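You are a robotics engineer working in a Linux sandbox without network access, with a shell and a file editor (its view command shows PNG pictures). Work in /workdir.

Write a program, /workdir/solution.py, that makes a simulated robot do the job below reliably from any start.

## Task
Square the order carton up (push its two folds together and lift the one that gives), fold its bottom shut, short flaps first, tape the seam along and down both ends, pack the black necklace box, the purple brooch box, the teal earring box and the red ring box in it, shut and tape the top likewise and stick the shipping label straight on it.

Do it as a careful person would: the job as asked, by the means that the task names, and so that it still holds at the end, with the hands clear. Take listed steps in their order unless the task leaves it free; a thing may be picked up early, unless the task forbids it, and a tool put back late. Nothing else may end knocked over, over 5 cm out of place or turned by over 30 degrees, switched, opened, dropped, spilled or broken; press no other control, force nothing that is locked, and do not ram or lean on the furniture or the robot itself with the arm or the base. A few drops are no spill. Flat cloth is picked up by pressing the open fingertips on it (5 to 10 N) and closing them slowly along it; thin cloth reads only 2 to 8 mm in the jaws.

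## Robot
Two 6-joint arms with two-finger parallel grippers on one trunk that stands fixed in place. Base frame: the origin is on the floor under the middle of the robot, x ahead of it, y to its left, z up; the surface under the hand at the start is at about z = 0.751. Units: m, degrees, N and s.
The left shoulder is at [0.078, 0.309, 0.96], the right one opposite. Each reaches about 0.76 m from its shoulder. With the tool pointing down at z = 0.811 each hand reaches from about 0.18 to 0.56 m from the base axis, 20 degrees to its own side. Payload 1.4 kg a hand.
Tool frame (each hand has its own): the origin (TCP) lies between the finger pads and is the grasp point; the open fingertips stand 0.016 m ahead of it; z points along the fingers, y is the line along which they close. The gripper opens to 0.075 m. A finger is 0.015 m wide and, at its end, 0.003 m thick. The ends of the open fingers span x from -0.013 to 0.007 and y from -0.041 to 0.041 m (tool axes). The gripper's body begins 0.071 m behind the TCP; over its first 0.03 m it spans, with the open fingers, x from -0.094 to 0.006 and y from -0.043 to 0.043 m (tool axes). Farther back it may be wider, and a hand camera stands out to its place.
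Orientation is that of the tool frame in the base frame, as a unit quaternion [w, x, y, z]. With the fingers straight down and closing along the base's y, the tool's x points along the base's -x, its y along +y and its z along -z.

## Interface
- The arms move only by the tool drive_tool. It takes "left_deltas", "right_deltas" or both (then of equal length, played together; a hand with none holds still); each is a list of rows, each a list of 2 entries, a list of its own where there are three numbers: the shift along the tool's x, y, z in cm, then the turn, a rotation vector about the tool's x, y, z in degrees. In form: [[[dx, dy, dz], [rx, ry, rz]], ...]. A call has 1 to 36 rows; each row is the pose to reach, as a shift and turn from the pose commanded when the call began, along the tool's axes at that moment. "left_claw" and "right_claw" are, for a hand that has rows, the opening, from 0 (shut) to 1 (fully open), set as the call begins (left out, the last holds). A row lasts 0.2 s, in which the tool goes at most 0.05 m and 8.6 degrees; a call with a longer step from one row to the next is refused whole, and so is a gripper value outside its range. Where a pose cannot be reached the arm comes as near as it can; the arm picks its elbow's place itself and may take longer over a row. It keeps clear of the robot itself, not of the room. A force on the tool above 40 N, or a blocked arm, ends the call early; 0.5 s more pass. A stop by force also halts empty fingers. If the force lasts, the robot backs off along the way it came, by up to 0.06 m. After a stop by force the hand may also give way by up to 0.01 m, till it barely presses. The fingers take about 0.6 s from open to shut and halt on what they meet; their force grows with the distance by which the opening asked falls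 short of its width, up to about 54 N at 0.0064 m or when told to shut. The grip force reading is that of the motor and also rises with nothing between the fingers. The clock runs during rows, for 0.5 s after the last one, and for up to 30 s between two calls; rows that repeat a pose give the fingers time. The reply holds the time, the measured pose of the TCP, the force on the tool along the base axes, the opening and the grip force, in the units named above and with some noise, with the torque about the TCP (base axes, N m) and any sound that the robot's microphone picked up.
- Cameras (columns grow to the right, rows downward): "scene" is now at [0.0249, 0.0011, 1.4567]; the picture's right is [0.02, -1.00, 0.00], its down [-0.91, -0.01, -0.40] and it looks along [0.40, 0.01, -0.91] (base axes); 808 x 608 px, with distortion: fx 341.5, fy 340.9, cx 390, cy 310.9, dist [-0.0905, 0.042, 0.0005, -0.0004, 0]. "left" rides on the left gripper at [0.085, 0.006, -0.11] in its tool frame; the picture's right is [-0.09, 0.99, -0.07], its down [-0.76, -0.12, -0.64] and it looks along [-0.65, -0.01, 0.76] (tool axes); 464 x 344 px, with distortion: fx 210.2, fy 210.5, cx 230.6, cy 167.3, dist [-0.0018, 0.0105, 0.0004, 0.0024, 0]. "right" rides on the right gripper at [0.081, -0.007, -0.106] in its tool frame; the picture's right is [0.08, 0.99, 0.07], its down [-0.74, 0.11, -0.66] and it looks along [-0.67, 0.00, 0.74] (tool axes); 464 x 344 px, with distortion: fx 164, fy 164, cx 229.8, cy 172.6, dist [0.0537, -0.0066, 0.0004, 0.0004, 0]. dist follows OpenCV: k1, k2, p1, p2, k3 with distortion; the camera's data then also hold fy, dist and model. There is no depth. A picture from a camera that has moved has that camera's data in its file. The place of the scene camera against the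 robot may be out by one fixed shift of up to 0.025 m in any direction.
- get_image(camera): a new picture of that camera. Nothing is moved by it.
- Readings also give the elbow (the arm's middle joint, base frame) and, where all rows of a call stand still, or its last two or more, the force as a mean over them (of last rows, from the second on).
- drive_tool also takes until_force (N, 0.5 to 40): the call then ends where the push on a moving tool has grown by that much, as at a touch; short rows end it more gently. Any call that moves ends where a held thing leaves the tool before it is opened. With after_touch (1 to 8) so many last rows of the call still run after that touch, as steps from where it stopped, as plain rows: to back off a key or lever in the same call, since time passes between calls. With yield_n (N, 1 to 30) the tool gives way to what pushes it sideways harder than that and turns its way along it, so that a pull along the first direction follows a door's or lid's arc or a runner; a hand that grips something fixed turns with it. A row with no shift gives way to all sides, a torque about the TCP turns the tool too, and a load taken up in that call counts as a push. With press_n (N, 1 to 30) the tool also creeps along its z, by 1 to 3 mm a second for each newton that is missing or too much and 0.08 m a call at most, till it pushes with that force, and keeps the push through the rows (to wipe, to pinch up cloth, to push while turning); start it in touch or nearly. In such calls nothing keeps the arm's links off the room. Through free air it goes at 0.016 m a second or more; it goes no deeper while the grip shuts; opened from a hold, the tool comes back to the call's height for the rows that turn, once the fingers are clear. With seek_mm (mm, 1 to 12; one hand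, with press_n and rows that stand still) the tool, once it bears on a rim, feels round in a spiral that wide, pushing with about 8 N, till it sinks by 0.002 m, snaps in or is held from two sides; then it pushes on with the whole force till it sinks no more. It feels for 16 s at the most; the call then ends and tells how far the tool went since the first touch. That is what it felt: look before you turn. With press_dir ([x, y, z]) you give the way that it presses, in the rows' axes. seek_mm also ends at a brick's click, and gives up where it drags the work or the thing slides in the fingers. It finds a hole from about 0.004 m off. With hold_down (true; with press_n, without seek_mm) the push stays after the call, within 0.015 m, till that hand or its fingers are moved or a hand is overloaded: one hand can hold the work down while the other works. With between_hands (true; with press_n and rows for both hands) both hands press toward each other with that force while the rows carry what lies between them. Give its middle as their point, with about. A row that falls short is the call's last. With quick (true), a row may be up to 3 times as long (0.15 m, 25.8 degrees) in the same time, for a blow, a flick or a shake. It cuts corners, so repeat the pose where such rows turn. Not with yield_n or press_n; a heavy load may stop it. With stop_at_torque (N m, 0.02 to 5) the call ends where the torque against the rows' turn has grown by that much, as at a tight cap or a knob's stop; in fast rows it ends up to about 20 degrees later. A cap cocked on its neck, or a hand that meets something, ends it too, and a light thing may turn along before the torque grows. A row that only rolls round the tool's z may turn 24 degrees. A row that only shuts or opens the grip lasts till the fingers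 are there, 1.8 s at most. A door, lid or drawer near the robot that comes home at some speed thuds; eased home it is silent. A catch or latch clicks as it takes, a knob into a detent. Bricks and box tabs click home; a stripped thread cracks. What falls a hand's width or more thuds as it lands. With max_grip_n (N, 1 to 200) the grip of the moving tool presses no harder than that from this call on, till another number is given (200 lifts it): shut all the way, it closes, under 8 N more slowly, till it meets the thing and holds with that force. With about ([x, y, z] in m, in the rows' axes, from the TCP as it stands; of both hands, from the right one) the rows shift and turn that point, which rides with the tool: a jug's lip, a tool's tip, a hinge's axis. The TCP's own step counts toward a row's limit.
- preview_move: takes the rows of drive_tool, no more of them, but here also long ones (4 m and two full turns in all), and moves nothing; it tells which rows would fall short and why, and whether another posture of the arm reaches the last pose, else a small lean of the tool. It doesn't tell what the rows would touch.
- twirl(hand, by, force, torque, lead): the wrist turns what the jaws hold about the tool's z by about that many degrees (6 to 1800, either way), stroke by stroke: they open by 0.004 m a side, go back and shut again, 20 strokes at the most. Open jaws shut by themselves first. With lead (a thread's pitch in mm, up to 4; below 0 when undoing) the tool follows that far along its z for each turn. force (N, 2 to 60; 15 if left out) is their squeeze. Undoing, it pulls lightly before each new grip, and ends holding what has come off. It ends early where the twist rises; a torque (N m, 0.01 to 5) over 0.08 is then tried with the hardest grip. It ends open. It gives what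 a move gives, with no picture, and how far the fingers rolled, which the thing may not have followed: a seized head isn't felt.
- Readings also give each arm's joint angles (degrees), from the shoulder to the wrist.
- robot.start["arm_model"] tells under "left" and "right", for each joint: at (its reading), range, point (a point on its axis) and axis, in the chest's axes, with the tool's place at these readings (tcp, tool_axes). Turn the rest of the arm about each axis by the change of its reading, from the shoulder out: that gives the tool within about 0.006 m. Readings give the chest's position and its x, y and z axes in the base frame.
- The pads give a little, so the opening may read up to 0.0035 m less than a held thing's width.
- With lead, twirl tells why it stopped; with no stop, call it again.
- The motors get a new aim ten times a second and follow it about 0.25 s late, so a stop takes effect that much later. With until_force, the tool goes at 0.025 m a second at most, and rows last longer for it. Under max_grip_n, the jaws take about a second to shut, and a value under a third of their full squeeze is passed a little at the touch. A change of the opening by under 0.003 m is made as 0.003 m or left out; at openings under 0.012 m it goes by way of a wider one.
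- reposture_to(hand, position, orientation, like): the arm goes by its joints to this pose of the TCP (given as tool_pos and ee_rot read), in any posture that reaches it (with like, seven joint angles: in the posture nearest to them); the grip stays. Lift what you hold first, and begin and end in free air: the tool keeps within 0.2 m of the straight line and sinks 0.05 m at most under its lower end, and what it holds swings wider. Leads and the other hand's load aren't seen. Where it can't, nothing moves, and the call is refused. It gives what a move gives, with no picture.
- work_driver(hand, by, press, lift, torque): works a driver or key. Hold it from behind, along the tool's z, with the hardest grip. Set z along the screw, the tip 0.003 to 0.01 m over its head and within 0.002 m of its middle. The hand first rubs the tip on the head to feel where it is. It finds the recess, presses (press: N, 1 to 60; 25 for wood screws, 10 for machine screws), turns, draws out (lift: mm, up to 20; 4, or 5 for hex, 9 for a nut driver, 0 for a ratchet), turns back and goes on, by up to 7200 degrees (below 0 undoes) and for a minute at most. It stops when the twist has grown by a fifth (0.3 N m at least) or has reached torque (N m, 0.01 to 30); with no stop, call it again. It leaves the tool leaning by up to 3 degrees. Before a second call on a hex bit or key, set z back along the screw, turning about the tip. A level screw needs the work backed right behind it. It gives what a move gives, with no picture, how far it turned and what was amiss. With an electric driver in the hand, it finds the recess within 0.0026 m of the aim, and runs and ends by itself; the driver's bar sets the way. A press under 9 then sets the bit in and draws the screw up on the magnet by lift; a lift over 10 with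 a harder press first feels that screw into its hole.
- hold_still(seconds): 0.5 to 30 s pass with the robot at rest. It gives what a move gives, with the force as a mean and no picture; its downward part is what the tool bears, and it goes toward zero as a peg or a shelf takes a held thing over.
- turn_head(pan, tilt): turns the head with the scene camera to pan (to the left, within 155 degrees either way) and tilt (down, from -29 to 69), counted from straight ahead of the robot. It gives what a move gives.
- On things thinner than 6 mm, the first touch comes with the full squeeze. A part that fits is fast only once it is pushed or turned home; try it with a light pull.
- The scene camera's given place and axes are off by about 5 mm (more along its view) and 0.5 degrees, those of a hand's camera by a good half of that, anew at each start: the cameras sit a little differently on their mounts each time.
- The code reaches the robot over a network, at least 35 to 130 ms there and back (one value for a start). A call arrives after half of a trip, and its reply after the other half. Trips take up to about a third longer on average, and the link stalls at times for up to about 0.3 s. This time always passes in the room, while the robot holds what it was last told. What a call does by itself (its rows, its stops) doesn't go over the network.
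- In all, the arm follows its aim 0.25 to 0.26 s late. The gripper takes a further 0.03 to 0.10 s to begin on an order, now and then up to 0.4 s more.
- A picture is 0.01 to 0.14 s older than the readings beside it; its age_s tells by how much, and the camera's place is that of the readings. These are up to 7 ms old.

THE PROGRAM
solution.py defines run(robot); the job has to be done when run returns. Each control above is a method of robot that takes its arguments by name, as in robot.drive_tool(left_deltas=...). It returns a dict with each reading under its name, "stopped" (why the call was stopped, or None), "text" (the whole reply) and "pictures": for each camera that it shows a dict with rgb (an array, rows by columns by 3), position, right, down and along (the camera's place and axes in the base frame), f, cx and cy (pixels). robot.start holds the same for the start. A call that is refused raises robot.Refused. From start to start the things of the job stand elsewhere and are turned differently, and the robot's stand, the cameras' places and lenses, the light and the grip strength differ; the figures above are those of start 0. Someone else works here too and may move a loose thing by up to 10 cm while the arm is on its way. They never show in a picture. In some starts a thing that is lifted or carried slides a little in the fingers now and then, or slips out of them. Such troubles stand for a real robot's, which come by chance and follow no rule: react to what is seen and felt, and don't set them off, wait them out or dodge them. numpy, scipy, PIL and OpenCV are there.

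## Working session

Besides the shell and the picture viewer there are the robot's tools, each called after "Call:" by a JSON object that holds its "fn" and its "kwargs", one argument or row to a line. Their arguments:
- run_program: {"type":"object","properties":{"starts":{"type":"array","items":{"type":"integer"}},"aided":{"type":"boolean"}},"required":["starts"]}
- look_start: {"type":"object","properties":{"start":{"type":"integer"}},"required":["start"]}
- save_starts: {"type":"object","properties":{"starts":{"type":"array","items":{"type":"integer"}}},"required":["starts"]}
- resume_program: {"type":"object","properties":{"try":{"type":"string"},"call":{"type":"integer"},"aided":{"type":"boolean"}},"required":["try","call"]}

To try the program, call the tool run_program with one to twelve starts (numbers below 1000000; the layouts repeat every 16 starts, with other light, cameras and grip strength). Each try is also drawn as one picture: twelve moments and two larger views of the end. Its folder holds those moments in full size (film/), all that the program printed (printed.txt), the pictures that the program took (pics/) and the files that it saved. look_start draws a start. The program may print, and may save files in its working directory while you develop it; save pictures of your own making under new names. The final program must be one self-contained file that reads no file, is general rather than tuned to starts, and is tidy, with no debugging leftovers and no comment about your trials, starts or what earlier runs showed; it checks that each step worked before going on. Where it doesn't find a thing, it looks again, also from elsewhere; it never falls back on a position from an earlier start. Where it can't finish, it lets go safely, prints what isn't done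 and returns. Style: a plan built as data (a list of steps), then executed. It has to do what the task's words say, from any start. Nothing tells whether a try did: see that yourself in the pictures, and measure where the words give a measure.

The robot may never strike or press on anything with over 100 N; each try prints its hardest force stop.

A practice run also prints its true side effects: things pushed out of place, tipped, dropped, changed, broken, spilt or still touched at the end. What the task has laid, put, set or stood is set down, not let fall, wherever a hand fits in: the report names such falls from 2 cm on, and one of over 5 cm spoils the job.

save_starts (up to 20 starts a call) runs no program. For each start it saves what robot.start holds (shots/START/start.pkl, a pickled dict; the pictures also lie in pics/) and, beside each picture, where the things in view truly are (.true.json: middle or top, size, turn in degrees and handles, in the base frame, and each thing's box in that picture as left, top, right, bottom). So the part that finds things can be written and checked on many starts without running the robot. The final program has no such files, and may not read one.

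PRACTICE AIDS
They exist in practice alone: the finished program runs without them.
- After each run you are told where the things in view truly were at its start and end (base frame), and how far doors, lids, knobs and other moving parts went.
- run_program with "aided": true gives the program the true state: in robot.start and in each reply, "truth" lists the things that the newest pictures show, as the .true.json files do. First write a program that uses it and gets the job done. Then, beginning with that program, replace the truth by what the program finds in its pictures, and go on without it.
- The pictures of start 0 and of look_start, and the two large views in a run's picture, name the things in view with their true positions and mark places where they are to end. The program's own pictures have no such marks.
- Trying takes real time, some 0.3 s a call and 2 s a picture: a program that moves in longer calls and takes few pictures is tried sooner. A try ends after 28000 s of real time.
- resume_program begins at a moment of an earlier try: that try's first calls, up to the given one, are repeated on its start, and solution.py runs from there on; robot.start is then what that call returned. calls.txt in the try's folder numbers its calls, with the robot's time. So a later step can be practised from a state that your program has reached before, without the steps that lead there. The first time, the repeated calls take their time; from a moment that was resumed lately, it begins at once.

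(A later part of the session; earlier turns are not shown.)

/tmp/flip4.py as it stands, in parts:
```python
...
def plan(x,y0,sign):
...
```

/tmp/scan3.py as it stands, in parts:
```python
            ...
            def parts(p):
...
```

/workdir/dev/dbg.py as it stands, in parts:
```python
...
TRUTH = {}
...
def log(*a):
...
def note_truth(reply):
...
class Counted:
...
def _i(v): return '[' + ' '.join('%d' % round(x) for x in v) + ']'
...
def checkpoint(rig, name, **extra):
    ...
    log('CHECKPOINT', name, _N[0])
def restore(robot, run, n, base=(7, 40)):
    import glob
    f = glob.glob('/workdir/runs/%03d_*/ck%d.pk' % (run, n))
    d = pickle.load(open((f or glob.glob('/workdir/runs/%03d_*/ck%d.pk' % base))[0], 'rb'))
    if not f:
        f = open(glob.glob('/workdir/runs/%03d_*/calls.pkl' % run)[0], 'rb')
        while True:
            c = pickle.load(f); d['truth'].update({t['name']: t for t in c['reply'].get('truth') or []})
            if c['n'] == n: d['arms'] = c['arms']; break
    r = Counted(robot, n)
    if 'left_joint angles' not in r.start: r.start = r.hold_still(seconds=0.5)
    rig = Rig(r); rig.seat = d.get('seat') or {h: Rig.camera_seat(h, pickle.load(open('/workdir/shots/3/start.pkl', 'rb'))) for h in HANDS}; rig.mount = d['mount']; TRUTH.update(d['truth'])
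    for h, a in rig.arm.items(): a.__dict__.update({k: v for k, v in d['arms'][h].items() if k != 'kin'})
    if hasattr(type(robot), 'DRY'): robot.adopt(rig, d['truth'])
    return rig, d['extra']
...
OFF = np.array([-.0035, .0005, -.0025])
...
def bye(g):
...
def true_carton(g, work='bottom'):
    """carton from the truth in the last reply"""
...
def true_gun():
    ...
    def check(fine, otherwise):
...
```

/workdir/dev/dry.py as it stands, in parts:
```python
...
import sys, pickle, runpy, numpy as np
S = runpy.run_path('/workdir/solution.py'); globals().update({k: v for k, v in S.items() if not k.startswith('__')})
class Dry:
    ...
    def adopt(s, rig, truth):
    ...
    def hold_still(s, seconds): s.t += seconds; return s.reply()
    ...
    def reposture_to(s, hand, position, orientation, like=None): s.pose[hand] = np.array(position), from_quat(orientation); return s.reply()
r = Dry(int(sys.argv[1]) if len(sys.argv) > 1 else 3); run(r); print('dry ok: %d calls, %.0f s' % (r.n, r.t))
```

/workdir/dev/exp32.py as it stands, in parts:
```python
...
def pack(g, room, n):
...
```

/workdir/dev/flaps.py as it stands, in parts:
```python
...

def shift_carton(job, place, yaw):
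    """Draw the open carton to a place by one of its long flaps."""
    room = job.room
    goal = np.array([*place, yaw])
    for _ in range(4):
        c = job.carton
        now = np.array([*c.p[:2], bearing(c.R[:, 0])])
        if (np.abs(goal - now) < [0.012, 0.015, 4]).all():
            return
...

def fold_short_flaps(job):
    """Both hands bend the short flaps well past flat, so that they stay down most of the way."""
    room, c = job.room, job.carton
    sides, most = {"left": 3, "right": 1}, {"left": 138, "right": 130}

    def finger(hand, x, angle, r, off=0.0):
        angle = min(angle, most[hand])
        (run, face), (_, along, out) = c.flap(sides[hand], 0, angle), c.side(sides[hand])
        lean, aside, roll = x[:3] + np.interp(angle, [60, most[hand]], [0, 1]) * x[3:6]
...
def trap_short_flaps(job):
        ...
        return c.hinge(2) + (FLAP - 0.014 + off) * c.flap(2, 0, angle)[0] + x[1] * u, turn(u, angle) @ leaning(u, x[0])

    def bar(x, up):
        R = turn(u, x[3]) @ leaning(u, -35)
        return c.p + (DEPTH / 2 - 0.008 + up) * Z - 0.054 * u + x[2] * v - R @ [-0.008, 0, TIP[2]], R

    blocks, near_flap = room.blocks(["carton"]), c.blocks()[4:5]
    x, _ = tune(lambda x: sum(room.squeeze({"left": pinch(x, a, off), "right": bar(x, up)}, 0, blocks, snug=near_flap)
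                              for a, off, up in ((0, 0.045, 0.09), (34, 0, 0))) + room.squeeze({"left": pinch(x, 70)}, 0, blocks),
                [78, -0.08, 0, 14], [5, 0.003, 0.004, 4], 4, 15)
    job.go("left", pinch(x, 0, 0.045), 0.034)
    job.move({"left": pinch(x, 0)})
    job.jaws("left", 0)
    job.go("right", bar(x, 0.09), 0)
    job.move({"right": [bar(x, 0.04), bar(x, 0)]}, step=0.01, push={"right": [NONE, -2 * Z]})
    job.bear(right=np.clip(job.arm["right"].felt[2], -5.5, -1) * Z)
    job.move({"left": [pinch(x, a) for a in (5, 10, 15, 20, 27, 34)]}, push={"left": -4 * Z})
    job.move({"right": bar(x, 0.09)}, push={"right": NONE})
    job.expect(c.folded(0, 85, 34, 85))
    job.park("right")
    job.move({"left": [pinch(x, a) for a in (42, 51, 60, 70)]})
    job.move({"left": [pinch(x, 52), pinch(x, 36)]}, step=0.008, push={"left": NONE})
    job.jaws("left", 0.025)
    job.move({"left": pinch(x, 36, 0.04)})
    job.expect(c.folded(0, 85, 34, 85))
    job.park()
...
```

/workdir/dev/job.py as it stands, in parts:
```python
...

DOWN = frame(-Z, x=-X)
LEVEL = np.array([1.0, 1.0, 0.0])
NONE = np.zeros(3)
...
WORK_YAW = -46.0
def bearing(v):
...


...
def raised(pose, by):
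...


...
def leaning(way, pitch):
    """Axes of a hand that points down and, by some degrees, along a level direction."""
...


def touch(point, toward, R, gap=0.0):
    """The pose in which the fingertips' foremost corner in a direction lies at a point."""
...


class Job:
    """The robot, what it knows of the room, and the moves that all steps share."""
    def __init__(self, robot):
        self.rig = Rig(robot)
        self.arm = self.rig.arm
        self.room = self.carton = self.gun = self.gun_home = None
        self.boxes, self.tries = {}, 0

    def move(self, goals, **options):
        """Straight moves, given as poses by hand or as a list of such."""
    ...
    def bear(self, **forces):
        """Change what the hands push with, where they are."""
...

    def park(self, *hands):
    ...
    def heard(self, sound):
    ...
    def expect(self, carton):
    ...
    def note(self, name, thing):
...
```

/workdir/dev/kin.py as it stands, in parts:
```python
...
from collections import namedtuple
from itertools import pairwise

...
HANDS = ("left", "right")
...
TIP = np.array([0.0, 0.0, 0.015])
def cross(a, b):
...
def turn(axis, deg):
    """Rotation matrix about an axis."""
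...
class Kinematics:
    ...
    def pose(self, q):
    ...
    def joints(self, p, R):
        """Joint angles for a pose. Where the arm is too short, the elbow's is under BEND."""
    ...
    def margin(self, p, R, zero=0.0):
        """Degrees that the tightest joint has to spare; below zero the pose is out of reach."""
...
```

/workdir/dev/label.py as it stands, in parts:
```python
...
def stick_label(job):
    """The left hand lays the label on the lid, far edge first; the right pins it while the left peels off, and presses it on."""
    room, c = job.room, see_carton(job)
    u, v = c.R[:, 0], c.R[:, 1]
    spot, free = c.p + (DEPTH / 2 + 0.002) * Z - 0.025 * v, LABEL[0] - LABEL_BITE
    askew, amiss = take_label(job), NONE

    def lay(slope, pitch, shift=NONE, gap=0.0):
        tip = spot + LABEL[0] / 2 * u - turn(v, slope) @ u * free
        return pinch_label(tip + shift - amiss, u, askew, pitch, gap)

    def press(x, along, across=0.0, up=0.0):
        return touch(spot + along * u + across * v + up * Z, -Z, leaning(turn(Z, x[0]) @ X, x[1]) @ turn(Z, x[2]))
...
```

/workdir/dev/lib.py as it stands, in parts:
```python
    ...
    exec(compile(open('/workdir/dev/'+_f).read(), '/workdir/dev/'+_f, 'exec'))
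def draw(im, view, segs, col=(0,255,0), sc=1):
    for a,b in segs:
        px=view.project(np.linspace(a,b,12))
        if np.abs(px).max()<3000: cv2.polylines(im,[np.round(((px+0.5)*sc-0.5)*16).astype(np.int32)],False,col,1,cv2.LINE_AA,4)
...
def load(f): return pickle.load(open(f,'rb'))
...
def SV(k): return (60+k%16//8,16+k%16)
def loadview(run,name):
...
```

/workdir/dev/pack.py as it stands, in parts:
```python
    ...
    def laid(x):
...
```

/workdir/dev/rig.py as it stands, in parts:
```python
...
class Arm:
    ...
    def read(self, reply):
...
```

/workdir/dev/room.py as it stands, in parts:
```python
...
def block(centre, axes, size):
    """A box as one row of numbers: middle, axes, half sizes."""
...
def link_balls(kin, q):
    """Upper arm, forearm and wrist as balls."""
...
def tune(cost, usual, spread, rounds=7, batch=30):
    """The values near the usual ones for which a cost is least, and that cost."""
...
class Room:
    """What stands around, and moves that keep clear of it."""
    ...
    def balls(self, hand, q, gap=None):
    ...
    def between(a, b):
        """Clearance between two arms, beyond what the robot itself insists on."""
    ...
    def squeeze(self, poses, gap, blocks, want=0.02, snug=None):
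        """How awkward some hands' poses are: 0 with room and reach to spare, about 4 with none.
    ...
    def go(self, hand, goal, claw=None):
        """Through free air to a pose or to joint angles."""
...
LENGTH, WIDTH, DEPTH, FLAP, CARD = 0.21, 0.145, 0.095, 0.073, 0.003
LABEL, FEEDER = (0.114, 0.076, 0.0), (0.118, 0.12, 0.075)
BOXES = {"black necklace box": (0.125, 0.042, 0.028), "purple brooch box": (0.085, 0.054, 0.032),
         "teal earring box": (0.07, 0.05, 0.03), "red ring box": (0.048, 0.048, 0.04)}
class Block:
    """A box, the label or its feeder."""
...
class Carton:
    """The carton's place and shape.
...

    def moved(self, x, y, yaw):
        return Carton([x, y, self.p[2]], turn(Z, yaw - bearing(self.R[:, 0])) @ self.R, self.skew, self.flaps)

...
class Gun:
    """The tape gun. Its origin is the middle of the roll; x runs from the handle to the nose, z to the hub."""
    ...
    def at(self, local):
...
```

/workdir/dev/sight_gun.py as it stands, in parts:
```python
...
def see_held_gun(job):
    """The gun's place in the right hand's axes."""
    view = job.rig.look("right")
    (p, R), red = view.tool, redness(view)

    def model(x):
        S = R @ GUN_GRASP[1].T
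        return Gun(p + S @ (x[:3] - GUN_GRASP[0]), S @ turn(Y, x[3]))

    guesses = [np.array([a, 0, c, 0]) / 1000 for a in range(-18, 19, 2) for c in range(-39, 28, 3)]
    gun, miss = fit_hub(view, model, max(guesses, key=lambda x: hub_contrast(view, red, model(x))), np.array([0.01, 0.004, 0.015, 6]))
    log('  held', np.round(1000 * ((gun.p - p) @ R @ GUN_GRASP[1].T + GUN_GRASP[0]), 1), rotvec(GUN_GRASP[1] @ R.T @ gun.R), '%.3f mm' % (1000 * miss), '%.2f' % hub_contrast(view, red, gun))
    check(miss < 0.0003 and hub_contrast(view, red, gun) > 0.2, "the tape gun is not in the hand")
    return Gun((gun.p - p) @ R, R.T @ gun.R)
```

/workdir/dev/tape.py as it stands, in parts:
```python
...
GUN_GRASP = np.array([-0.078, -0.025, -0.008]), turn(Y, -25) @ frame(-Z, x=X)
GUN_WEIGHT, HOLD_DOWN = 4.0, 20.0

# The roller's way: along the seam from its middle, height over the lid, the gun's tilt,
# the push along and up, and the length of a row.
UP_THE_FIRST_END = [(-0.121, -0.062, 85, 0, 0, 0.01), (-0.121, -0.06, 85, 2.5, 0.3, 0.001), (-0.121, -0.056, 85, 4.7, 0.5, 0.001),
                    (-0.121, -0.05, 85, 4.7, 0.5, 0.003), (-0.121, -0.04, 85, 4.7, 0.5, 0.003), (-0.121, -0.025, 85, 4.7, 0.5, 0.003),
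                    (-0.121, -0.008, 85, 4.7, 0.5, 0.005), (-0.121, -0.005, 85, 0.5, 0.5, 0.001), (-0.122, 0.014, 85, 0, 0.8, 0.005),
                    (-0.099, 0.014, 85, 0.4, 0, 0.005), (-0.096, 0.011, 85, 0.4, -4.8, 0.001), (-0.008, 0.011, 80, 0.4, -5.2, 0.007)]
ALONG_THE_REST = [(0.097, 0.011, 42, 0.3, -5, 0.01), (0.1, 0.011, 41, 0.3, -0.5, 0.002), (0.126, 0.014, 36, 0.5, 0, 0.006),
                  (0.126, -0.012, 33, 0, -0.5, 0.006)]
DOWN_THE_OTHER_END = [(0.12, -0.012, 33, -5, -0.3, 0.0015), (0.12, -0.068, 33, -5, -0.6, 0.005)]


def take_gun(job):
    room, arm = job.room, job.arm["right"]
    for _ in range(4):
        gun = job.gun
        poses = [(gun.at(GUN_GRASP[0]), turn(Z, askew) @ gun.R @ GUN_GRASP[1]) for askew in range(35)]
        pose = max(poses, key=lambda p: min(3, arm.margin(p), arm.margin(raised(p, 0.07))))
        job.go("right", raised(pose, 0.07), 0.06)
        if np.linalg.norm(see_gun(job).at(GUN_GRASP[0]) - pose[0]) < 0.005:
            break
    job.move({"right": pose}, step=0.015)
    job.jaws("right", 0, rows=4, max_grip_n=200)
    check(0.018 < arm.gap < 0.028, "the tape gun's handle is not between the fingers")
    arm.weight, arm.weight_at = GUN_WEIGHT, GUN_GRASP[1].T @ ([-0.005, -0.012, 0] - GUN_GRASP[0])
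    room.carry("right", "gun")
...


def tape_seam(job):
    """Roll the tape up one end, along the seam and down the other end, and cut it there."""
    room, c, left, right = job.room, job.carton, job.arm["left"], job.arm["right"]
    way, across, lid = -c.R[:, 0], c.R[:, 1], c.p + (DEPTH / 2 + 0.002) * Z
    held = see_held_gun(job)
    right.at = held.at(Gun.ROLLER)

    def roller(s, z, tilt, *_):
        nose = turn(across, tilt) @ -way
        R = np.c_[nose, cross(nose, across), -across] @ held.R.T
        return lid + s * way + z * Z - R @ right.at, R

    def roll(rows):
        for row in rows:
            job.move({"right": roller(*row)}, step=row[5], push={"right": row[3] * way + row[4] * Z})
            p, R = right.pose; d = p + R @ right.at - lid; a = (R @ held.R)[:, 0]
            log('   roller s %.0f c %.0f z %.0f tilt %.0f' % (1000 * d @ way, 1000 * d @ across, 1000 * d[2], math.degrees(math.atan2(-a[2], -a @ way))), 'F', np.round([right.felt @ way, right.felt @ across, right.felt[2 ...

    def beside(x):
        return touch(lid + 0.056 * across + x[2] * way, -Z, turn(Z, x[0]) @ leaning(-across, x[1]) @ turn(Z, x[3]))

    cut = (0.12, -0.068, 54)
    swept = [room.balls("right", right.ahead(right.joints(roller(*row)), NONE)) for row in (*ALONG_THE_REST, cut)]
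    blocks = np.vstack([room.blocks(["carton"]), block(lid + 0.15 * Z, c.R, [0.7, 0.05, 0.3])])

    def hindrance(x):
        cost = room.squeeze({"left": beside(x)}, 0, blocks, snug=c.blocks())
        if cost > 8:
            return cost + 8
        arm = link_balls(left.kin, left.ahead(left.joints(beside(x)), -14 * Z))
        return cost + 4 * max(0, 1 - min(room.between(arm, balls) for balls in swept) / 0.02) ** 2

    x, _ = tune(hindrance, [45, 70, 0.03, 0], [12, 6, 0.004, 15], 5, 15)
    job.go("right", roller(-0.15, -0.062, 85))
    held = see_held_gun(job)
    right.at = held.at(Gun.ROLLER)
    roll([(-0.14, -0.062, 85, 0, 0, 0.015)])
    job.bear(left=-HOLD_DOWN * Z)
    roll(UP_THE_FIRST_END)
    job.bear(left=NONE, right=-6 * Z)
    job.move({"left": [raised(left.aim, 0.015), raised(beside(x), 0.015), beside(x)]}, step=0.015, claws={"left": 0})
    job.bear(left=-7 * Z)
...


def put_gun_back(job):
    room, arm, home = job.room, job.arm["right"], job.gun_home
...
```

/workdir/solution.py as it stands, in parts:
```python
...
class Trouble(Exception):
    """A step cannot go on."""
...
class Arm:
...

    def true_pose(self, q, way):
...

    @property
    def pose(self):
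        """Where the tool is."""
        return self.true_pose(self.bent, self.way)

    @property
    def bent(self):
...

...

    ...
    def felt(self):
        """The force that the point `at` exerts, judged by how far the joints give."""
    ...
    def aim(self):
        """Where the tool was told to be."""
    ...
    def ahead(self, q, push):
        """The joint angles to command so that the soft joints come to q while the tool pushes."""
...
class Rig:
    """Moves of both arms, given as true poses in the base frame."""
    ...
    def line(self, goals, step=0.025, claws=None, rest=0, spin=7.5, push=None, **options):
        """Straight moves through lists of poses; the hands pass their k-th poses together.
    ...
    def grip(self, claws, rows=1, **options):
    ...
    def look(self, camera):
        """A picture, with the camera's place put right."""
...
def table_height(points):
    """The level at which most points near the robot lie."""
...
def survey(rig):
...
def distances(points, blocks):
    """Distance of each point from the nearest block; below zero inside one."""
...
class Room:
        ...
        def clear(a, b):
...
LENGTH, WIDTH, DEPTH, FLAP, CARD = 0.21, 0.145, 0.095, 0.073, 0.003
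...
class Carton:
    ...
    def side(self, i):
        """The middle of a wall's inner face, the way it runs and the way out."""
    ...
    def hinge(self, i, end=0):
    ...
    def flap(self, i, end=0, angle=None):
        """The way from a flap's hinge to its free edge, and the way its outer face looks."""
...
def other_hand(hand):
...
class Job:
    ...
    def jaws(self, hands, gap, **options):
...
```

```bash
cd /workdir && cat dev/exp41.py; cut -c1-170 runs/059_start3/log.txt | head -12; python3 - <<'E'
exec(open('/workdir/dev/lib.py').read())
v=loadview(SV(3),'042s')
for t in v.truth.values(): print(t) if 'flap' not in t['name'] else None
E
```

```text
def lab(job, c):
    t = TRUTH['shipping label']; log('   label', np.round(1000 * (np.array(t['centre']) + OFF - c.p - 0.0495 * Z) @ c.R), 'yaw %.0f' % (t['yaw'] + 90 - bearing(c.R[:, 0])), t['tilt'], t['foot_top_z'], t['size'])
def run(robot):
    job = resumed(robot, 58, 433, boxes=False); room = job.room; L = job.arm['left']; c = job.carton; g = job.rig
    room.things.pop('shipping label')
    try:
        u, w = c.R[:, 0], c.R[:, 1]; spot = c.p + 0.0495 * Z - 0.02 * w
        job.move({'left': raised(L.aim, 0.06)}, step=0.015); job.park('right')
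        def lay(s, z, pitch, under=0.0):
            R = leaning(turn(Z, -9) @ u, pitch) @ turn(Z, -90)
            return spot + s * u + z * Z - R @ (TIP + [0, under / 2, 0]), R
        def press(x, s=0.02): return touch(spot + s * u, -Z, leaning(turn(Z, x[0]) @ X, x[1]) @ turn(Z, x[2]))
        blocks = room.blocks(['carton'])
        x, _ = tune(lambda x: room.squeeze({'left': lay(-0.043, 0.004, 66), 'right': press(x)}, 0, blocks), [20, 10, 0], [30, 15, 40])
        job.move({'left': lay(-0.035, 0.09, 77)}); g.look('scene'); lab(job, c)
        job.go('right', raised(press(x, 0.05), 0.09), 0); g.look('right')
        for a, pitch in ((28, 77), (20, 74), (12, 70), (6, 68), (2, 66)):
            job.move({'left': lay(0.057 - 0.1 * math.cos(math.radians(a)), 0.1 * math.sin(math.radians(a)), pitch)}, step=0.005); lab(job, c)
            if a in (28, 12, 2): g.look('right')
        g.look('left')
        job.move({'right': [raised(press(x), 0.02), press(x)]}, step=0.012); job.bear(right=-6 * Z); lab(job, c); g.look('left'); mark(job, 'pressed')
        job.move({'left': lay(-0.043, 0.0035, 66, 0.012)}, claws={'left': 0.016 / FULL_GAP}, rest=2); lab(job, c); g.look('left')
        job.move({'left': lay(-0.08, 0.004, 66, 0.016)}, step=0.004); lab(job, c); g.look('left')
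        job.move({'left': lay(-0.11, 0.03, 66, 0.016)}); job.bear(right=NONE); job.move({'right': raised(press(x), 0.06)}); lab(job, c); g.look('left'); g.look('right')
        mark(job, 'let go')
    except Trouble as e: log('TROUBLE', e)
    bye(job.rig)
#434 t=692 l[542 159 928] e[0 -1 -2] f[0 0 0] g0.3  C[0.412,-0.261,0.794] y132 t90 ftf=90 ktf=90 label[0.586,0.128,0.91] y-123 t26 ltf=90 lw=90 rtf=90
#435 t=697 r[266 -512 1017] e[1 0 -2] f[0 0 1] g44.7  label[0.585,0.129,0.909] y-123 t29 rw=90
  tune run [20 10 0] 0.0 
#436 t=700 l[416 -185 933] e[-1 1 -1] f[1 -2 0] g0.3  gun[0.555,-0.451,0.774] y38 t0 label[0.449,-0.225,0.913] y-139 t28
PIC 437s 
   label [ -2. -22.  70.] yaw -1 28 [0.888, 0.938] [0.076, 0.114, 0.0]
#438 t=703 r[482 -258 944] e[-3 2 -3] f[0 0 2] g0.0  
PIC 439r 
#440 t=705 l[419 -188 890] e[-1 1 -1] f[1 -1 0] g0.3  label[0.452,-0.228,0.868] y-139 t29
   label [  2. -22.  25.] yaw -1 29 [0.843, 0.894] [0.076, 0.114, 0.0]
PIC 441r 
#442 t=707 l[415 -185 879] e[-1 0 0] f[0 0 0] g0.3  label[0.451,-0.226,0.862] y-139 t21
{'name': 'order carton', 'centre': [0.466, -0.129, 0.746], 'size': [0.21, 0.095, 0.003], 'yaw': -87.0, 'tilt': 0, 'foot_top_z': [0.745, 0.748]}
{'name': 'black necklace box', 'centre': [0.392, 0.201, 0.759], 'size': [0.042, 0.125, 0.028], 'yaw': -120.0, 'tilt': 0, 'foot_top_z': [0.745, 0.773]}
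{'name': 'order carton inside', 'top': [0.424, -0.131, 0.82], 'size': [0.198, 0.133], 'yaw': -87.0}
{'name': 'purple brooch box', 'centre': [0.351, 0.082, 0.761], 'size': [0.054, 0.085, 0.032], 'yaw': -90.0, 'tilt': 0, 'foot_top_z': [0.745, 0.777]}
{'name': 'teal earring box', 'centre': [0.457, 0.096, 0.76], 'size': [0.05, 0.07, 0.03], 'yaw': -101.0, 'tilt': 0, 'foot_top_z': [0.745, 0.775]}
{'name': 'red ring box', 'centre': [0.498, 0.204, 0.765], 'size': [0.048, 0.048, 0.04], 'yaw': -83.0, 'tilt': 0, 'foot_top_z': [0.745, 0.785]}
{'name': 'shipping label', 'centre': [0.595, 0.101, 0.82], 'size': [0.076, 0.114, 0.0], 'yaw': -95.0, 'tilt': 0, 'foot_top_z': [0.819, 0.821]}
{'name': 'order slip', 'centre': [0.595, 0.382, 0.745], 'size': [0.114, 0.08, 0.001], 'yaw': -68.0, 'tilt': 0, 'foot_top_z': [0.745, 0.746]}
{'name': 'flower brooch', 'centre': [0.588, 0.503, 0.75], 'size': [0.044, 0.044, 0.009], 'yaw': -180.0, 'tilt': 0, 'foot_top_z': [0.745, 0.754]}
{'name': 'red tape gun', 'centre': [0.553, -0.458, 0.774], 'size': [0.307, 0.125, 0.058], 'yaw': 28.0, 'tilt': 0, 'foot_top_z': [0.745, 0.803], 'handles': [[0.479, -0.517, 0.774]]}
{'name': 'order carton back wall', 'centre': [0.473, -0.274, 0.755], 'moves': 'turns', 'axis': [-1.0, -0.05, 0.0], 'pivot': [0.478, -0.379, 0.753], 'now': 178.0, 'shut_open': [90.0, 0.0]}
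{'name': 'bead bracelet', 'centre': [0.608, 0.603, 0.751], 'corners': [[0.617, 0.565, 0.745], [0.644, 0.612, 0.745], [0.604, 0.645, 0.745], [0.572, 0.587, 0.745]], 'top_z': 0.757}
```

```bash
cd /workdir && python3 - <<'E'
s=open('dev/tape.py').read()
a=s.index("# The roller's way"); b=s.index("def take_gun")
s=s[:a]+'''# The roller's way: along the seam from its middle, height over the lid, the gun's tilt,
# the push along and up, and the length of a row. Each part ends with a stretch on which tape is laid.
UP_THE_FIRST_END = [(-0.14, -0.042, 85, 0, 0, 0.015), (-0.121, -0.042, 85, 0, 0, 0.01), (-0.121, -0.042, 85, 2.5, 0, 0.001),
                    (-0.121, -0.044, 85, 5, 0, 0.001), (-0.121, -0.034, 85, 5, 0.5, 0.002), (-0.121, -0.008, 85, 4.7, 0.5, 0.004)]
TO_THE_MIDDLE = [(-0.121, -0.005, 85, 0.5, 0.5, 0.001), (-0.122, 0.014, 85, 0, 0.8, 0.005), (-0.102, 0.014, 85, 0.4, 0, 0.005),
                 (-0.099, 0.011, 85, 0.4, -4.8, 0.001), (-0.008, 0.011, 80, 0.4, -5.2, 0.007)]
ALONG_THE_REST = [(0.099, 0.011, 42, 0.3, -5, 0.01)]
DOWN_THE_OTHER_END = [(0.102, 0.011, 41, 0.3, -0.5, 0.002), (0.126, 0.014, 36, 0.5, 0, 0.006), (0.126, -0.008, 33, 0, -0.5, 0.006),
                      (0.121, -0.01, 33, -5, -0.3, 0.0015), (0.122, -0.044, 33, -5.2, -0.4, 0.004)]
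CUT = [(0.122 + max(0, tilt - 48) / 2000, -0.044, tilt, -5, 0, 0.005) for tilt in (44, 49, 53, 57)]


'''+s[b:]
a=s.index("def tape_seam"); b=s.index("def put_gun_back")
s=s[:a]+'''def tape_seam(job):
    """Roll the tape up one end, along the seam and down the other end, and cut it there."""
    room, c, left, right = job.room, job.carton, job.arm["left"], job.arm["right"]
    way, across, lid = -c.R[:, 0], c.R[:, 1], c.lid

    def roller(s, z, tilt, *_):
        nose = turn(across, tilt) @ -way
        R = np.c_[nose, cross(nose, across), -across] @ job.held.R.T
        return lid + s * way + z * Z - R @ job.held.at(Gun.ROLLER), R

    def roll(row):
        job.move({"right": roller(*row)}, step=row[5], spin=4, push={"right": (1 + 0.2 * job.tries) * (row[3] * way + row[4] * Z)})
        p, R = right.pose; d = p + R @ right.at - lid; a = (R @ job.held.R)[:, 0]
        log('   roller s %.0f c %.0f z %.0f tilt %.0f' % (1000 * d @ way, 1000 * d @ across, 1000 * d[2], math.degrees(math.atan2(-a[2], -a @ way))), 'F', np.round([right.felt @ way, right.felt @ across, right.felt[2]], 1))

    def lay(rows):
        right.at = see_held_gun(job).at(Gun.ROLLER)
        for row in rows:
            roll(row)
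        check(job.heard("rip"), "no tape runs off the gun")

    def beside(x):
        return touch(lid + 0.056 * across + x[2] * way, -Z, turn(Z, x[0]) @ leaning(-across, x[1]) @ turn(Z, x[3]))

    see_held_gun(job)
    swept = [room.balls("right", right.ahead(right.joints(roller(*row)), NONE)) for row in (*ALONG_THE_REST, *DOWN_THE_OTHER_END[1:3], CUT[2])]
    blocks = np.vstack([room.blocks(["carton"]), block(lid + 0.15 * Z, c.R, [0.7, 0.05, 0.3])])

    def hindrance(x):
        cost = room.squeeze({"left": beside(x)}, 0, blocks, snug=c.blocks())
        if cost > 8:
            return cost + 8
        arm = link_balls(left.kin, left.ahead(left.joints(beside(x)), -14 * Z))
        return cost + 4 * max(0, 1 - min(room.between(arm, balls) for balls in swept) / 0.02) ** 2

    x, _ = tune(hindrance, [45, 70, 0.03, 0], [12, 6, 0.004, 15], 5, 15)
    job.go("right", roller(-0.15, -0.042, 85))
    job.bear(left=-HOLD_DOWN * Z)
    lay(UP_THE_FIRST_END)
    lay(TO_THE_MIDDLE)
    job.bear(left=NONE, right=-6 * Z)
    job.move({"left": [raised(left.aim, 0.015), raised(beside(x), 0.015), beside(x)]}, step=0.015, claws={"left": 0})
    job.bear(left=-7 * Z)
    lay(ALONG_THE_REST)
    job.bear(left=2 * way - HOLD_DOWN * Z)
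    lay(DOWN_THE_OTHER_END)
    for row in CUT:
        roll(row)
        if job.heard("snap"):
            break
    roll((0.15, -0.04, row[2], 0, 0, 0.008))
    job.bear(left=NONE)
    job.move({"left": (left.aim[0] + 0.04 * (Z + across), left.aim[1])})
    roll((0.16, 0.05, row[2], 0, 0, 0.025))
    right.at = TIP


'''+s[b:]
open('dev/tape.py','w').write(s)
s=open('dev/sight_gun.py').read()
s=s.replace("    return Gun((gun.p - p) @ R, R.T @ gun.R)","    job.held = Gun((gun.p - p) @ R, R.T @ gun.R)\n    return job.held")
open('dev/sight_gun.py','w').write(s)
s=open('dev/room.py').read()
s=s.replace('''    def moved(self, x, y, yaw):''','''    @property
    def lid(self):
        """The middle of the shut flaps' upper face."""
        return self.p + (DEPTH / 2 + 0.002) * Z

    def moved(self, x, y, yaw):''')
open('dev/room.py','w').write(s)
s=open('dev/label.py').read()
s=s.replace("c.p + (DEPTH / 2 + 0.002) * Z - 0.025 * v","c.lid - 0.025 * v")
open('dev/label.py','w').write(s)
s=open('dev/job.py').read()
s=s.replace("self.room = self.carton = self.gun = self.gun_home = None","self.room = self.carton = self.gun = self.gun_home = self.held = None")
open('dev/job.py','w').write(s)
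s=open('dev/dbg.py').read()
a=s.index("def restore"); b=s.index("DOWN = frame")
s=s[:a]+'''def rdir(run):
    import glob
    return '/workdir/runs/%03d_start%d' % run if isinstance(run, tuple) else glob.glob('/workdir/runs/%03d_*' % run)[0]
def restore(robot, run, n, base=None):
    import glob
    f = glob.glob(rdir(run) + '/ck%d.pk' % n)
    if not f and not base: base = run, max(k for k in (int(os.path.basename(f)[2:-3]) for f in glob.glob(rdir(run) + '/ck*.pk')) if k < n)
    d = pickle.load(open(f[0] if f else rdir(base[0]) + '/ck%d.pk' % base[1], 'rb'))
    if not f:
        f = open(rdir(run) + '/calls.pkl', 'rb')
        while True:
            c = pickle.load(f); d['truth'].update({t['name']: t for t in c['reply'].get('truth') or []})
            if c['n'] == n: d['arms'] = c['arms']; break
    r = Counted(robot, n)
    if 'left_joint angles' not in r.start: r.start = r.hold_still(seconds=0.5)
    rig = Rig(r); rig.seat = d['seat']; rig.mount = d['mount']; TRUTH.update(d['truth'])
    for h, a in rig.arm.items(): a.__dict__.update({k: v for k, v in d['arms'][h].items() if k != 'kin'})
    if hasattr(type(robot), 'DRY'): robot.adopt(rig, d['truth'])
    return rig, d['extra']
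'''+s[b:]
open('dev/dbg.py','w').write(s)
E
cat > dev/main.py <<'E'


# ---------------------------------------------------------------- the plan


def place_flat_carton(job):
    pass


def place_for_shutting(job):
    shift_carton(job, (0.475, -0.21), WORK_YAW)


def place_for_packing(job):
    shift_carton(job, (0.42, -0.25), -72)


def check_shut(job):
    check(see_carton(job, flaps=True).flaps[0].min() > 84, "the tape does not hold the flaps")


def let_go(job):
    raise SystemExit


SHUTTING = [place_for_shutting, fold_short_flaps, trap_short_flaps, fold_long_flaps, take_gun, tape_seam, put_gun_back, check_shut]
PLAN = [("find the things", [look_around]),
        ("open the flat carton", [place_flat_carton, open_carton]),
        ("square the carton up", [stand_carton_up, square_carton]),
        ("shut and tape its bottom", SHUTTING),
        ("turn it over", [turn_carton_over]),
        *((f"pack the {name}", [place_for_packing, partial(pack_box, name=name)]) for name in BOXES),
        ("shut and tape its top", SHUTTING),
        ("stick the shipping label on it", [stick_label])]
E
sed -i 's/^from itertools import pairwise/from functools import partial\nfrom itertools import pairwise/' dev/kin.py
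cat > dev/truesight.py <<'E'

def is_dry(job): return hasattr(type(getattr(job.rig.robot, '_r', job.rig.robot)), 'DRY')
def t_carton(job):
    c = true_carton(job.rig, 'bottom')
    if c.R[2, 2] < -0.7: c = true_carton(job.rig, 'top')
    if c.R[2, 2] > 0.7 and job.carton and c.R[:, 0] @ job.carton.R[:, 0] < 0: c = Carton(c.p, c.R @ turn(Z, 180), c.skew, c.flaps[:, [2, 3, 0, 1]])
    return c
def t_block(name, size, dyaw=90):
    t = TRUTH[name]; return Block(np.array(t['centre']) + OFF, turn(Z, t['yaw'] + dyaw), size)
def see_carton(job, **k):
    job.rig.look('scene')
    if is_dry(job) and job.carton: return job.carton
    c = t_carton(job)
    log('  carton', c.p, '%.1f' % bearing(c.R[:, 0]), 'up %.2f' % c.R[2, 2], c.skew, c.flaps[0], c.flaps[1])
    return job.expect(c)
def see_gun(job):
    job.rig.look('right'); job.gun = true_gun(); job.room.things['gun'] = job.gun.blocks(); return job.gun
_shg = see_held_gun
def see_held_gun(job):
    if not is_dry(job): return _shg(job)
    job.held = Gun(-GUN_GRASP[1].T @ GUN_GRASP[0], GUN_GRASP[1].T); return job.held
def see_box(job, name, hand='scene'):
    job.rig.look(hand)
    return job.boxes[name] if is_dry(job) else job.note(name, t_block(name, BOXES[name]))
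def is_packed(job, name):
    job.rig.look('right'); t = TRUTH[name]; d = (np.array(t['centre']) + OFF - job.carton.p) @ job.carton.R
    log('  packed', name, _i(1000 * d), 'yaw %.0f' % ((t['yaw'] + 180 - bearing(job.carton.R[:, 0])) % 180 - 90), t['tilt'])
    return (np.abs(d) < [0.1, 0.07, 0.04]).all()
def see_label(job):
    job.rig.look('left'); return job.note('label', t_block('shipping label', LABEL))
def see_held_label(job, tip, way):
    job.rig.look('scene')
    if is_dry(job): return tip + way * 0.088, bearing(way)
    t = TRUTH['shipping label']; yaw = (t['yaw'] + 90 - bearing(way) + 90) % 180 - 90 + bearing(way)
    return np.array(t['centre']) + OFF + turn(Z, yaw) @ turn(Y, t['tilt']) @ X * 0.057, yaw
def furnish(job, z0):
    job.room = Room(job.rig, z0); job.boxes = {}
    for name in BOXES: job.note(name, t_block(name, BOXES[name]))
    label = job.note('label', t_block('shipping label', LABEL)); way = label.R[:, 0] * np.sign(label.R[0, 0])
    f = job.note('feeder', Block(label.p + 0.026 * way - 0.0375 * Z, label.R, FEEDER))
    job.room.things['back'] = [block([f.p[0] + 0.31, 0, z0 + 0.2], np.eye(3), [0.4, 2, 0.4])]
    job.gun = job.gun_home = true_gun(); job.room.things['gun'] = job.gun.blocks()
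    job.expect(t_carton(job))
def look_around(job):
    views, points = survey(job.rig); furnish(job, table_height(points)); job.park()
E
cat > dev/drive.py <<'E'

def enc(v):
    if isinstance(v, (Block, Carton, Gun)): return ('$', type(v).__name__, v.__dict__)
    return {k: enc(w) for k, w in v.items()} if isinstance(v, dict) else v
def dec(v):
    if isinstance(v, tuple) and len(v) == 3 and isinstance(v[0], str) and v[0] == '$':
        o = object.__new__(globals()[v[1]]); o.__dict__.update(v[2]); return o
    return {k: dec(w) for k, w in v.items()} if isinstance(v, dict) else v
def mark(job, name, at=None):
    checkpoint(job.rig, name, z0=job.room.level, at=at, job=enc({k: v for k, v in job.__dict__.items() if k not in ('rig', 'arm', 'room')}), room={k: v for k, v in job.room.__dict__.items() if k != 'rig'})
def resumed(robot, run, n, base=None):
    g, ex = restore(robot, run, n, base); job = Job(g.robot); job.rig = g; job.arm = g.arm
    if 'job' not in ex: furnish(job, ex['z0']); return job, (1, 0)
    job.__dict__.update(dec(ex['job'])); job.room = Room(g, ex['z0']); job.room.__dict__.update(ex['room'])
    return job, ex['at']
def drive(job, at=(0, 0), until=(99, 0), tries=1):
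    import traceback
    for k, (what, actions) in enumerate(PLAN):
        for job.tries in range(tries if k >= at[0] else 0):
            try:
                for i, action in enumerate(actions):
                    if (k, i) < at and not job.tries: continue
                    if (k, i) >= until: return
                    name = getattr(action, '__name__', what); t = time.process_time(); log('>>', k, i, name); action(job)
                    mark(job, '%s %.1f s' % (name, time.process_time() - t), (k, i + 1))
                break
            except (Trouble, job.rig.robot.Refused) as e:
                log('TROUBLE', name, e, [f.lineno for f in traceback.extract_tb(e.__traceback__)][1:3], traceback.extract_tb(e.__traceback__)[1].line[:90]); print('TROUBLE', name, e) if _LOG else None
                if _LOG: job.rig.look('scene')
                if job.tries == tries - 1: return
                let_go(job)
    log('ALL DONE'); print('ALL DONE') if _LOG else None
def run(robot):
    if hasattr(type(robot), 'DRY') and not RESUME:
        n = int(sys.argv[1]) % 16 if len(sys.argv) > 1 else 3; job, at = resumed(robot, (60 + n // 8, 16 + n), 42)
    elif RESUME: job, at = resumed(robot, *RESUME)
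    else: job, at = Job(Counted(robot)), (0, 0); note_truth(robot.start)
    drive(job, AT or at, UNTIL, TRIES)
    bye(job.rig)
RESUME, AT, UNTIL, TRIES = None, None, (99, 0), 1
E
cat > mk.sh <<'E'
#!/bin/sh
# ./mk.sh [python line appended] ; env S=sight file list, T=tail lines, D=dry start
cd /workdir/dev; cat $(cat parts.txt) job.py sight_gun.py ${S:-truesight.py} erect.py flaps.py tape.py pack.py label.py main.py drive.py $X > ../solution.py; cd ..; echo "$1" >> solution.py
cd /tmp; [ "$D" = no ] || python3 /workdir/dev/dry.py $D 2>&1 | grep -v "(check\|roller s" | tail -${T:-8} | cut -c1-200
E
time T=100 ./mk.sh
```

```text
>> 1 0 place_flat_carton
>> 1 1 open_carton
  tune opening_plan [-0.015 25 -0.375] 0.4 
>> 2 0 stand_carton_up
  tune stand_carton_up [-0.015 60 28 0.416 -0.199 -48] 0.0 
>> 2 1 square_carton
  tune square_carton [51 30 0.436 -0.169 -144 82 15 0.431 -0.264 -100 67 49 -0.002 0.009] 0.0 
>> 3 0 place_for_shutting
  tune shift_carton [85 0.006] 55.1 0:lm-12 1:lm-16
  tune shift_carton [13 0.027] 15.3 1:rm-2 3:rm5
  tune shift_carton [-3 0.025] 20.1 1:rm-0 2:rm0 3:rm0
>> 3 1 fold_short_flaps
  tune fold_short_flaps [38 2 -5 -2 0.34 -0.518 0.001] 0.0 
  tune fold_short_flaps [7 36 -81 -6 -10 -4 -0.018] 2.9 2:rsnug4@86 3:rsnug6@137
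>> 3 2 trap_short_flaps
  tune trap_short_flaps [78 -0.082 0.006 28] 19.9 0:rm-5 1:rsnug0@100
TROUBLE trap_short_flaps a joint of the right arm would pass its end [1554, 1164] job.go("right", bar(x, 0.09), 0)
dry ok: 57 calls, 110 s
real	0m13.016s
user	0m12.909s
sys	0m0.090s
```

```bash
cd /workdir && python3 - <<'E'
s=open('dev/flaps.py').read()
a=s.index("def shift_carton"); b=s.index("def fold_short_flaps")
s=s[:a]+'''def shift_carton(job, goal):
    """Draw the open carton to a place (x, y, yaw) by one of its upright flaps."""
    room = job.room
    for _ in range(5):
        c = job.carton
        now = np.array([*c.p[:2], bearing(c.R[:, 0])])
        if (np.abs(goal - now) < [0.01, 0.015, 3.5]).all():
            return

        def state(x, s):
            return c.moved(*(now + s * min(1, x[3]) * (goal - now)))

        def hold(hand, side, way, x, s, up=0.0):
            m = state(x, s)
            along = m.side(side)[1] * way
            return {hand: (m.hinge(side) + (FLAP - 0.013) * m.flap(side)[0] + up * Z + x[1] * along, leaning(along, x[0] + x[2] * up))}

        def stretch(how, x):
            return 8 * (1 - x[3]) - min(12, *(job.arm[how[0]].margin(hold(*how, x, *key)[how[0]]) for key in keys))

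        def cost(how, x):
            return 5 * max(0, 1 - x[3]) + sum(room.squeeze(hold(*how, x, s, up), 0.03, blocks, snug=np.delete(state(x, s).blocks(), 4 + how[1], 0))
                                              for s, up in keys)

        blocks, keys = room.blocks(["carton"]), ((0, 0), (0, 0.042), (1, 0), (1, 0.042))
        guesses = sorted(min((stretch(how, x) + abs(x[0] - 25) / 40 + how[1] % 2, how, x) for x in product(range(-45, 76, 10), [0], [0], [1.1, 0.5]))
                         for how in product(HANDS, np.flatnonzero(c.flaps[0] < 20), (1, -1)))
        check(guesses, "the carton has no flap to be drawn by")
        x, _, how = min(((*tune(partial(cost, how), x, [12, 0.012, 1, 0.1], 3, 12), how) for _, how, x in guesses[:3]), key=lambda plan: round(plan[1], 1))
        log('   by', how)
        job.go(how[0], hold(*how, x, 0, 0.042)[how[0]], 0.04)
        job.move(hold(*how, x, 0), step=0.02)
        job.jaws(how[0], 0)
        job.move([hold(*how, x, s, 0.004) for s in np.linspace(0, 1, 7)] + [hold(*how, x, 1)], step=0.02)
        job.jaws(how[0], 0.025)
        job.move(hold(*how, x, 1, 0.042))
        job.expect(state(x, 1))
        job.park(how[0])
        see_carton(job)
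    raise Trouble("the carton does not stay where it is put")


'''.replace("x[0] + x[2] * up","x[0]").replace("x[3]","x[2]").replace("[0], [0], [1.1","[0], [1.1").replace("[12, 0.012, 1, 0.1]","[12, 0.012, 0.1]")+s[b:]
s=s.replace('''        R = turn(u, x[3]) @ leaning(u, -35)
''','''        high = max(0, up - 0.04)
        R = turn(u, x[3] + 250 * high) @ leaning(u, 600 * high - 35)
''')
s=s.replace("((0, 0.045, 0.09), (34, 0, 0))","((0, 0.045, 0.09), (0, 0, 0.04), (34, 0, 0))")
s=s.replace('''job.move({"right": bar(x, 0.09)}, push={"right": NONE})''','''job.move({"right": [bar(x, 0.04), bar(x, 0.09)]}, push={"right": [NONE] * 2})''')
open('dev/flaps.py','w').write(s)
s=open('dev/main.py').read()
s=s.replace("(0.475, -0.21), WORK_YAW)","np.array([0.475, -0.21, WORK_YAW]))").replace("(0.42, -0.25), -72)","np.array([0.42, -0.25, -72]))")
open('dev/main.py','w').write(s)
s=open('dev/drive.py').read()
s=s.replace("def drive(job","""WATCH = {}
def watch(job):
    play = job.rig.play
    def low(k, v):
        if v < WATCH.get(k, (9e9,))[0]:
            f = sys._getframe(2)
            while f.f_code.co_name in ('line', 'swing', 'move', 'go', 'bear', 'park', 'roll', 'lay', 'lift', 'carry', 'fold'): f = f.f_back
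            WATCH[k] = v, f.f_lineno
    def watched(paths, *a, **k):
        room = job.room; n = max(map(len, paths.values()))
        for i in range(n - 1, -1, -2):
            q = {h: paths[h][min(i, len(paths[h]) - 1)] if h in paths else job.arm[h].want for h in HANDS}; balls = {h: room.balls(h, q[h]) for h in HANDS}
            low('arms', 1000 * min(room.between(link_balls(job.arm[h].kin, q[h]), balls[other_hand(h)]) for h in HANDS))
            for h in paths:
                A = job.arm[h]; low(h[0] + 'm', 2.5 * A.margin(A.true_pose(q[h], 0))); b = balls[h]
                for name, t in room.things.items():
                    if name not in ('carton', 'table'): low(h[0] + '>' + name[:5], 1000 * (distances(b[:, :3], np.array(t)) - b[:, 3]).min())
        return play(paths, *a, **k)
    job.rig.play = watched
def watched(limit=14):
    s = ' '.join('%s%.0f@%d' % (k, v / (2.5 if k[1:] == 'm' else 1), n) for k, (v, n) in WATCH.items() if v < limit); WATCH.clear(); return s
def drive(job""")
s=s.replace("                    mark(job, '%s %.1f s'","                    if WATCH: log('   WATCH', watched())\n                    mark(job, '%s %.1f s'")
s=s.replace("    drive(job, AT or at","    if is_dry(job): watch(job)\n    drive(job, AT or at")
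open('dev/drive.py','w').write(s)
E
sed -i 's/^from itertools import pairwise/from itertools import pairwise, product/' dev/kin.py
cat > dev/sol.py <<'E'
# offline: load solution.py and the dry robot into this namespace
exec(open('/workdir/dev/dry.py').read().split("r = Dry(")[0].replace("S = runpy.run_path('/workdir/solution.py'); globals().update({k: v for k, v in S.items() if not k.startswith('__')})", "exec(compile(open('/workdir/solution.py').read(), '/workdir/solution.py', 'exec'))"))
exec('import glob\ndef draw' + open('/workdir/dev/lib.py').read().split('def draw')[1])
def dryjob(n): return resumed(Dry(n), SV(n), 42)[0]
def teleport(job):
    def go(hand, goal, claw=None):
        a = job.arm[hand]; a.want = a.q = a.joints(goal) if isinstance(goal, tuple) else np.array(goal, float); a.sent = job.rig.robot._r.pose[hand] = a.kin.pose(a.q)
        if claw is not None: job.rig.grip({hand: claw})
    job.room.go = go
E
cat > /tmp/grid.py <<'E'
exec(open('/workdir/dev/sol.py').read())
high=float(sys.argv[1]); out=[]
def log(*a):
    if a[0]=='  tune': out.append(a[3])
def check(*a): pass
for x,y,yaw in eval(sys.argv[2]):
    job=dryjob(3); teleport(job); watch(job); out.clear()
    job.room.things={k:v for k,v in job.room.things.items() if k in('table','robot','gun')}; g=job.room.things.pop('gun')
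    job.expect(Carton([x,y,job.room.level+DEPTH/2+high],turn(Z,yaw)))
    for f in (fold_short_flaps,trap_short_flaps,fold_long_flaps,take_gun,tape_seam):
        try: f(job)
        except Trouble as e: out.append('FAIL')
        w=watched(10); out.append(('' if f is take_gun else w)+' |')
    print(x,y,yaw,' '.join(out),flush=True)
E
D=no ./mk.sh; cd /tmp; (time python3 /tmp/grid.py 0.073 "product([.43,.445,.46],[-.25,-.21,-.17],[-46])" > g1.txt 2>&1 &  python3 /tmp/grid.py 0.0 "product([.445,.46,.475],[-.25,-.21,-.17],[-46])" > g2.txt 2>&1; wait); cat g1.txt g2.txt
```

```text
0.43 -0.25 -46 0.0 2.5  | 2.3 rm4@1566 | 0.0  |  | 0.0  |
0.43 -0.21 -46 0.0 0.4  | 0.7  | 0.0  |  | 0.0  |
0.43 -0.17 -46 0.0 0.7  | 0.4  | 0.0  |  | 0.0  |
0.445 -0.25 -46 0.0 1.4  | 3.9 rm2@1566 | 0.0  |  | 0.0  |
0.445 -0.21 -46 0.0 3.1  | 2.2  | 0.0  |  | 0.0  |
0.445 -0.17 -46 0.0 1.9  | 0.7  | 0.0  |  | 0.0  |
0.46 -0.25 -46 0.0 1.7  | 6.5 rm1@1566 | 0.0  |  | 0.0  |
0.46 -0.21 -46 0.0 1.5  | 3.7 rm2@1566 | 0.0  |  | 0.0  |
0.46 -0.17 -46 0.0 1.7  | 1.7  | 0.0  |  | 0.0  |
0.445 -0.25 -46 0.0 0.6  | 0.3  | 0.0  |  | 0.0  |
0.445 -0.21 -46 0.0 0.2  | 0.1  | 0.1  |  | 0.0  |
0.445 -0.17 -46 0.0 0.4  | 0.6  | 0.0  |  | 0.0  |
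0.46 -0.25 -46 0.0 0.4  | 0.4  | 0.0  |  | 0.0  |
0.46 -0.21 -46 0.0 0.4  | 0.3  | 0.0  |  | 0.0  |
0.46 -0.17 -46 0.0 0.8  | 0.3  | 0.0  |  | 0.0  |
0.475 -0.25 -46 0.0 3.9  | 0.9  | 0.0  |  | 0.0  |
0.475 -0.21 -46 0.0 1.8  | 0.8  | 0.0  |  | 0.0  |
0.475 -0.17 -46 0.0 0.5  | 0.6  | 0.0  |  | 0.0  |
real	0m37.041s
user	0m36.445s
sys	0m0.064s
```

```bash
cd /tmp; sed -i "s/w=watched(10)/w=watched(45 if f is tape_seam else 10)/" grid.py; (time python3 /tmp/grid.py 0.073 "product([.39,.41,.43],[-.23,-.14],[-40,-50])" > g1.txt 2>&1 &  python3 /tmp/grid.py 0.0 "product([.41,.43,.45],[-.23,-.14],[-40,-50])" > g2.txt 2>&1; wait); cat g1.txt g2.txt | sed 's/@[0-9]*//g'
```

```text
0.39 -0.23 -40 0.0 1.6  | 2.3 rm4 | 0.0  |  | 0.0 r>robot17 |
0.39 -0.23 -50 0.0 0.3  | 0.4  | 0.0  |  | 0.0 arms42 r>robot30 |
0.39 -0.14 -40 0.0 2.9  | 0.3  | 0.0  |  | 0.0 r>robot3 |
0.39 -0.14 -50 0.0 0.4  | 0.0  | 0.0  |  | 0.0 arms26 r>robot24 |
0.41 -0.23 -40 0.0 3.6  | 1.9  | 0.0  |  | 0.0 r>robot38 |
0.41 -0.23 -50 0.0 0.9  | 0.4  | 0.0  |  | 0.0 arms39 |
0.41 -0.14 -40 0.0 1.0  | 0.4  | 0.0  |  | 0.0 r>robot23 |
0.41 -0.14 -50 0.0 0.5  | 0.0  | 0.1  |  | 0.3 arms19 r>robot39 |
0.43 -0.23 -40 0.0 2.4  | 4.9 rm0 | 0.0  |  | 0.0  |
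0.43 -0.23 -50 0.0 1.1  | 1.0  | 0.0  |  | 0.0 arms37 |
0.43 -0.14 -40 0.0 0.7  | 1.2  | 0.0  |  | 0.0 arms44 r>robot41 |
0.43 -0.14 -50 0.0 2.3  | 0.1  | 0.0  |  | 2.6 arms12 |
0.41 -0.23 -40 0.0 0.1  | 8.1 l>robot-7 | 0.0  |  | 0.0 rm9 r>robot-12 |
0.41 -0.23 -50 0.0 0.1  | 2.4 l>robot6 | 0.1  |  | 0.0 arms41 r>robot-11 |
0.41 -0.14 -40 0.0 0.1  | 7.4 arms-38 l>robot4 | 0.0  |  | 0.0 r>robot-12 |
0.41 -0.14 -50 0.0 0.5  | 8.7 l>robot-5 | 0.0  |  | 0.1 arms35 r>robot-11 |
0.43 -0.23 -40 0.0 0.6  | 2.0 l>robot7 | 0.0  |  | 0.0 rm9 r>robot-4 |
0.43 -0.23 -50 0.0 0.1  | 0.2  | 0.0  |  | 0.0 arms39 r>robot5 |
0.43 -0.14 -40 0.0 0.1  | 5.4 arms5 l>robot1 | 0.0  |  | 0.0 arms44 r>robot-4 |
0.43 -0.14 -50 0.0 0.2  | 3.1  | 0.0  |  | 0.8 arms31 r>robot5 |
0.45 -0.23 -40 0.0 0.4  | 0.9  | 0.0  |  | 0.0 rm10 r>robot14 |
0.45 -0.23 -50 0.0 0.2  | 0.0  | 0.0  |  | 0.0 arms37 r>robot24 |
0.45 -0.14 -40 0.0 0.1  | 1.1  | 0.0  |  | 0.0 arms43 r>robot14 |
0.45 -0.14 -50 0.0 0.6  | 1.5  | 0.1  |  | 1.8 arms23 r>robot24 |
real	0m47.510s
user	0m47.178s
sys	0m0.075s
```

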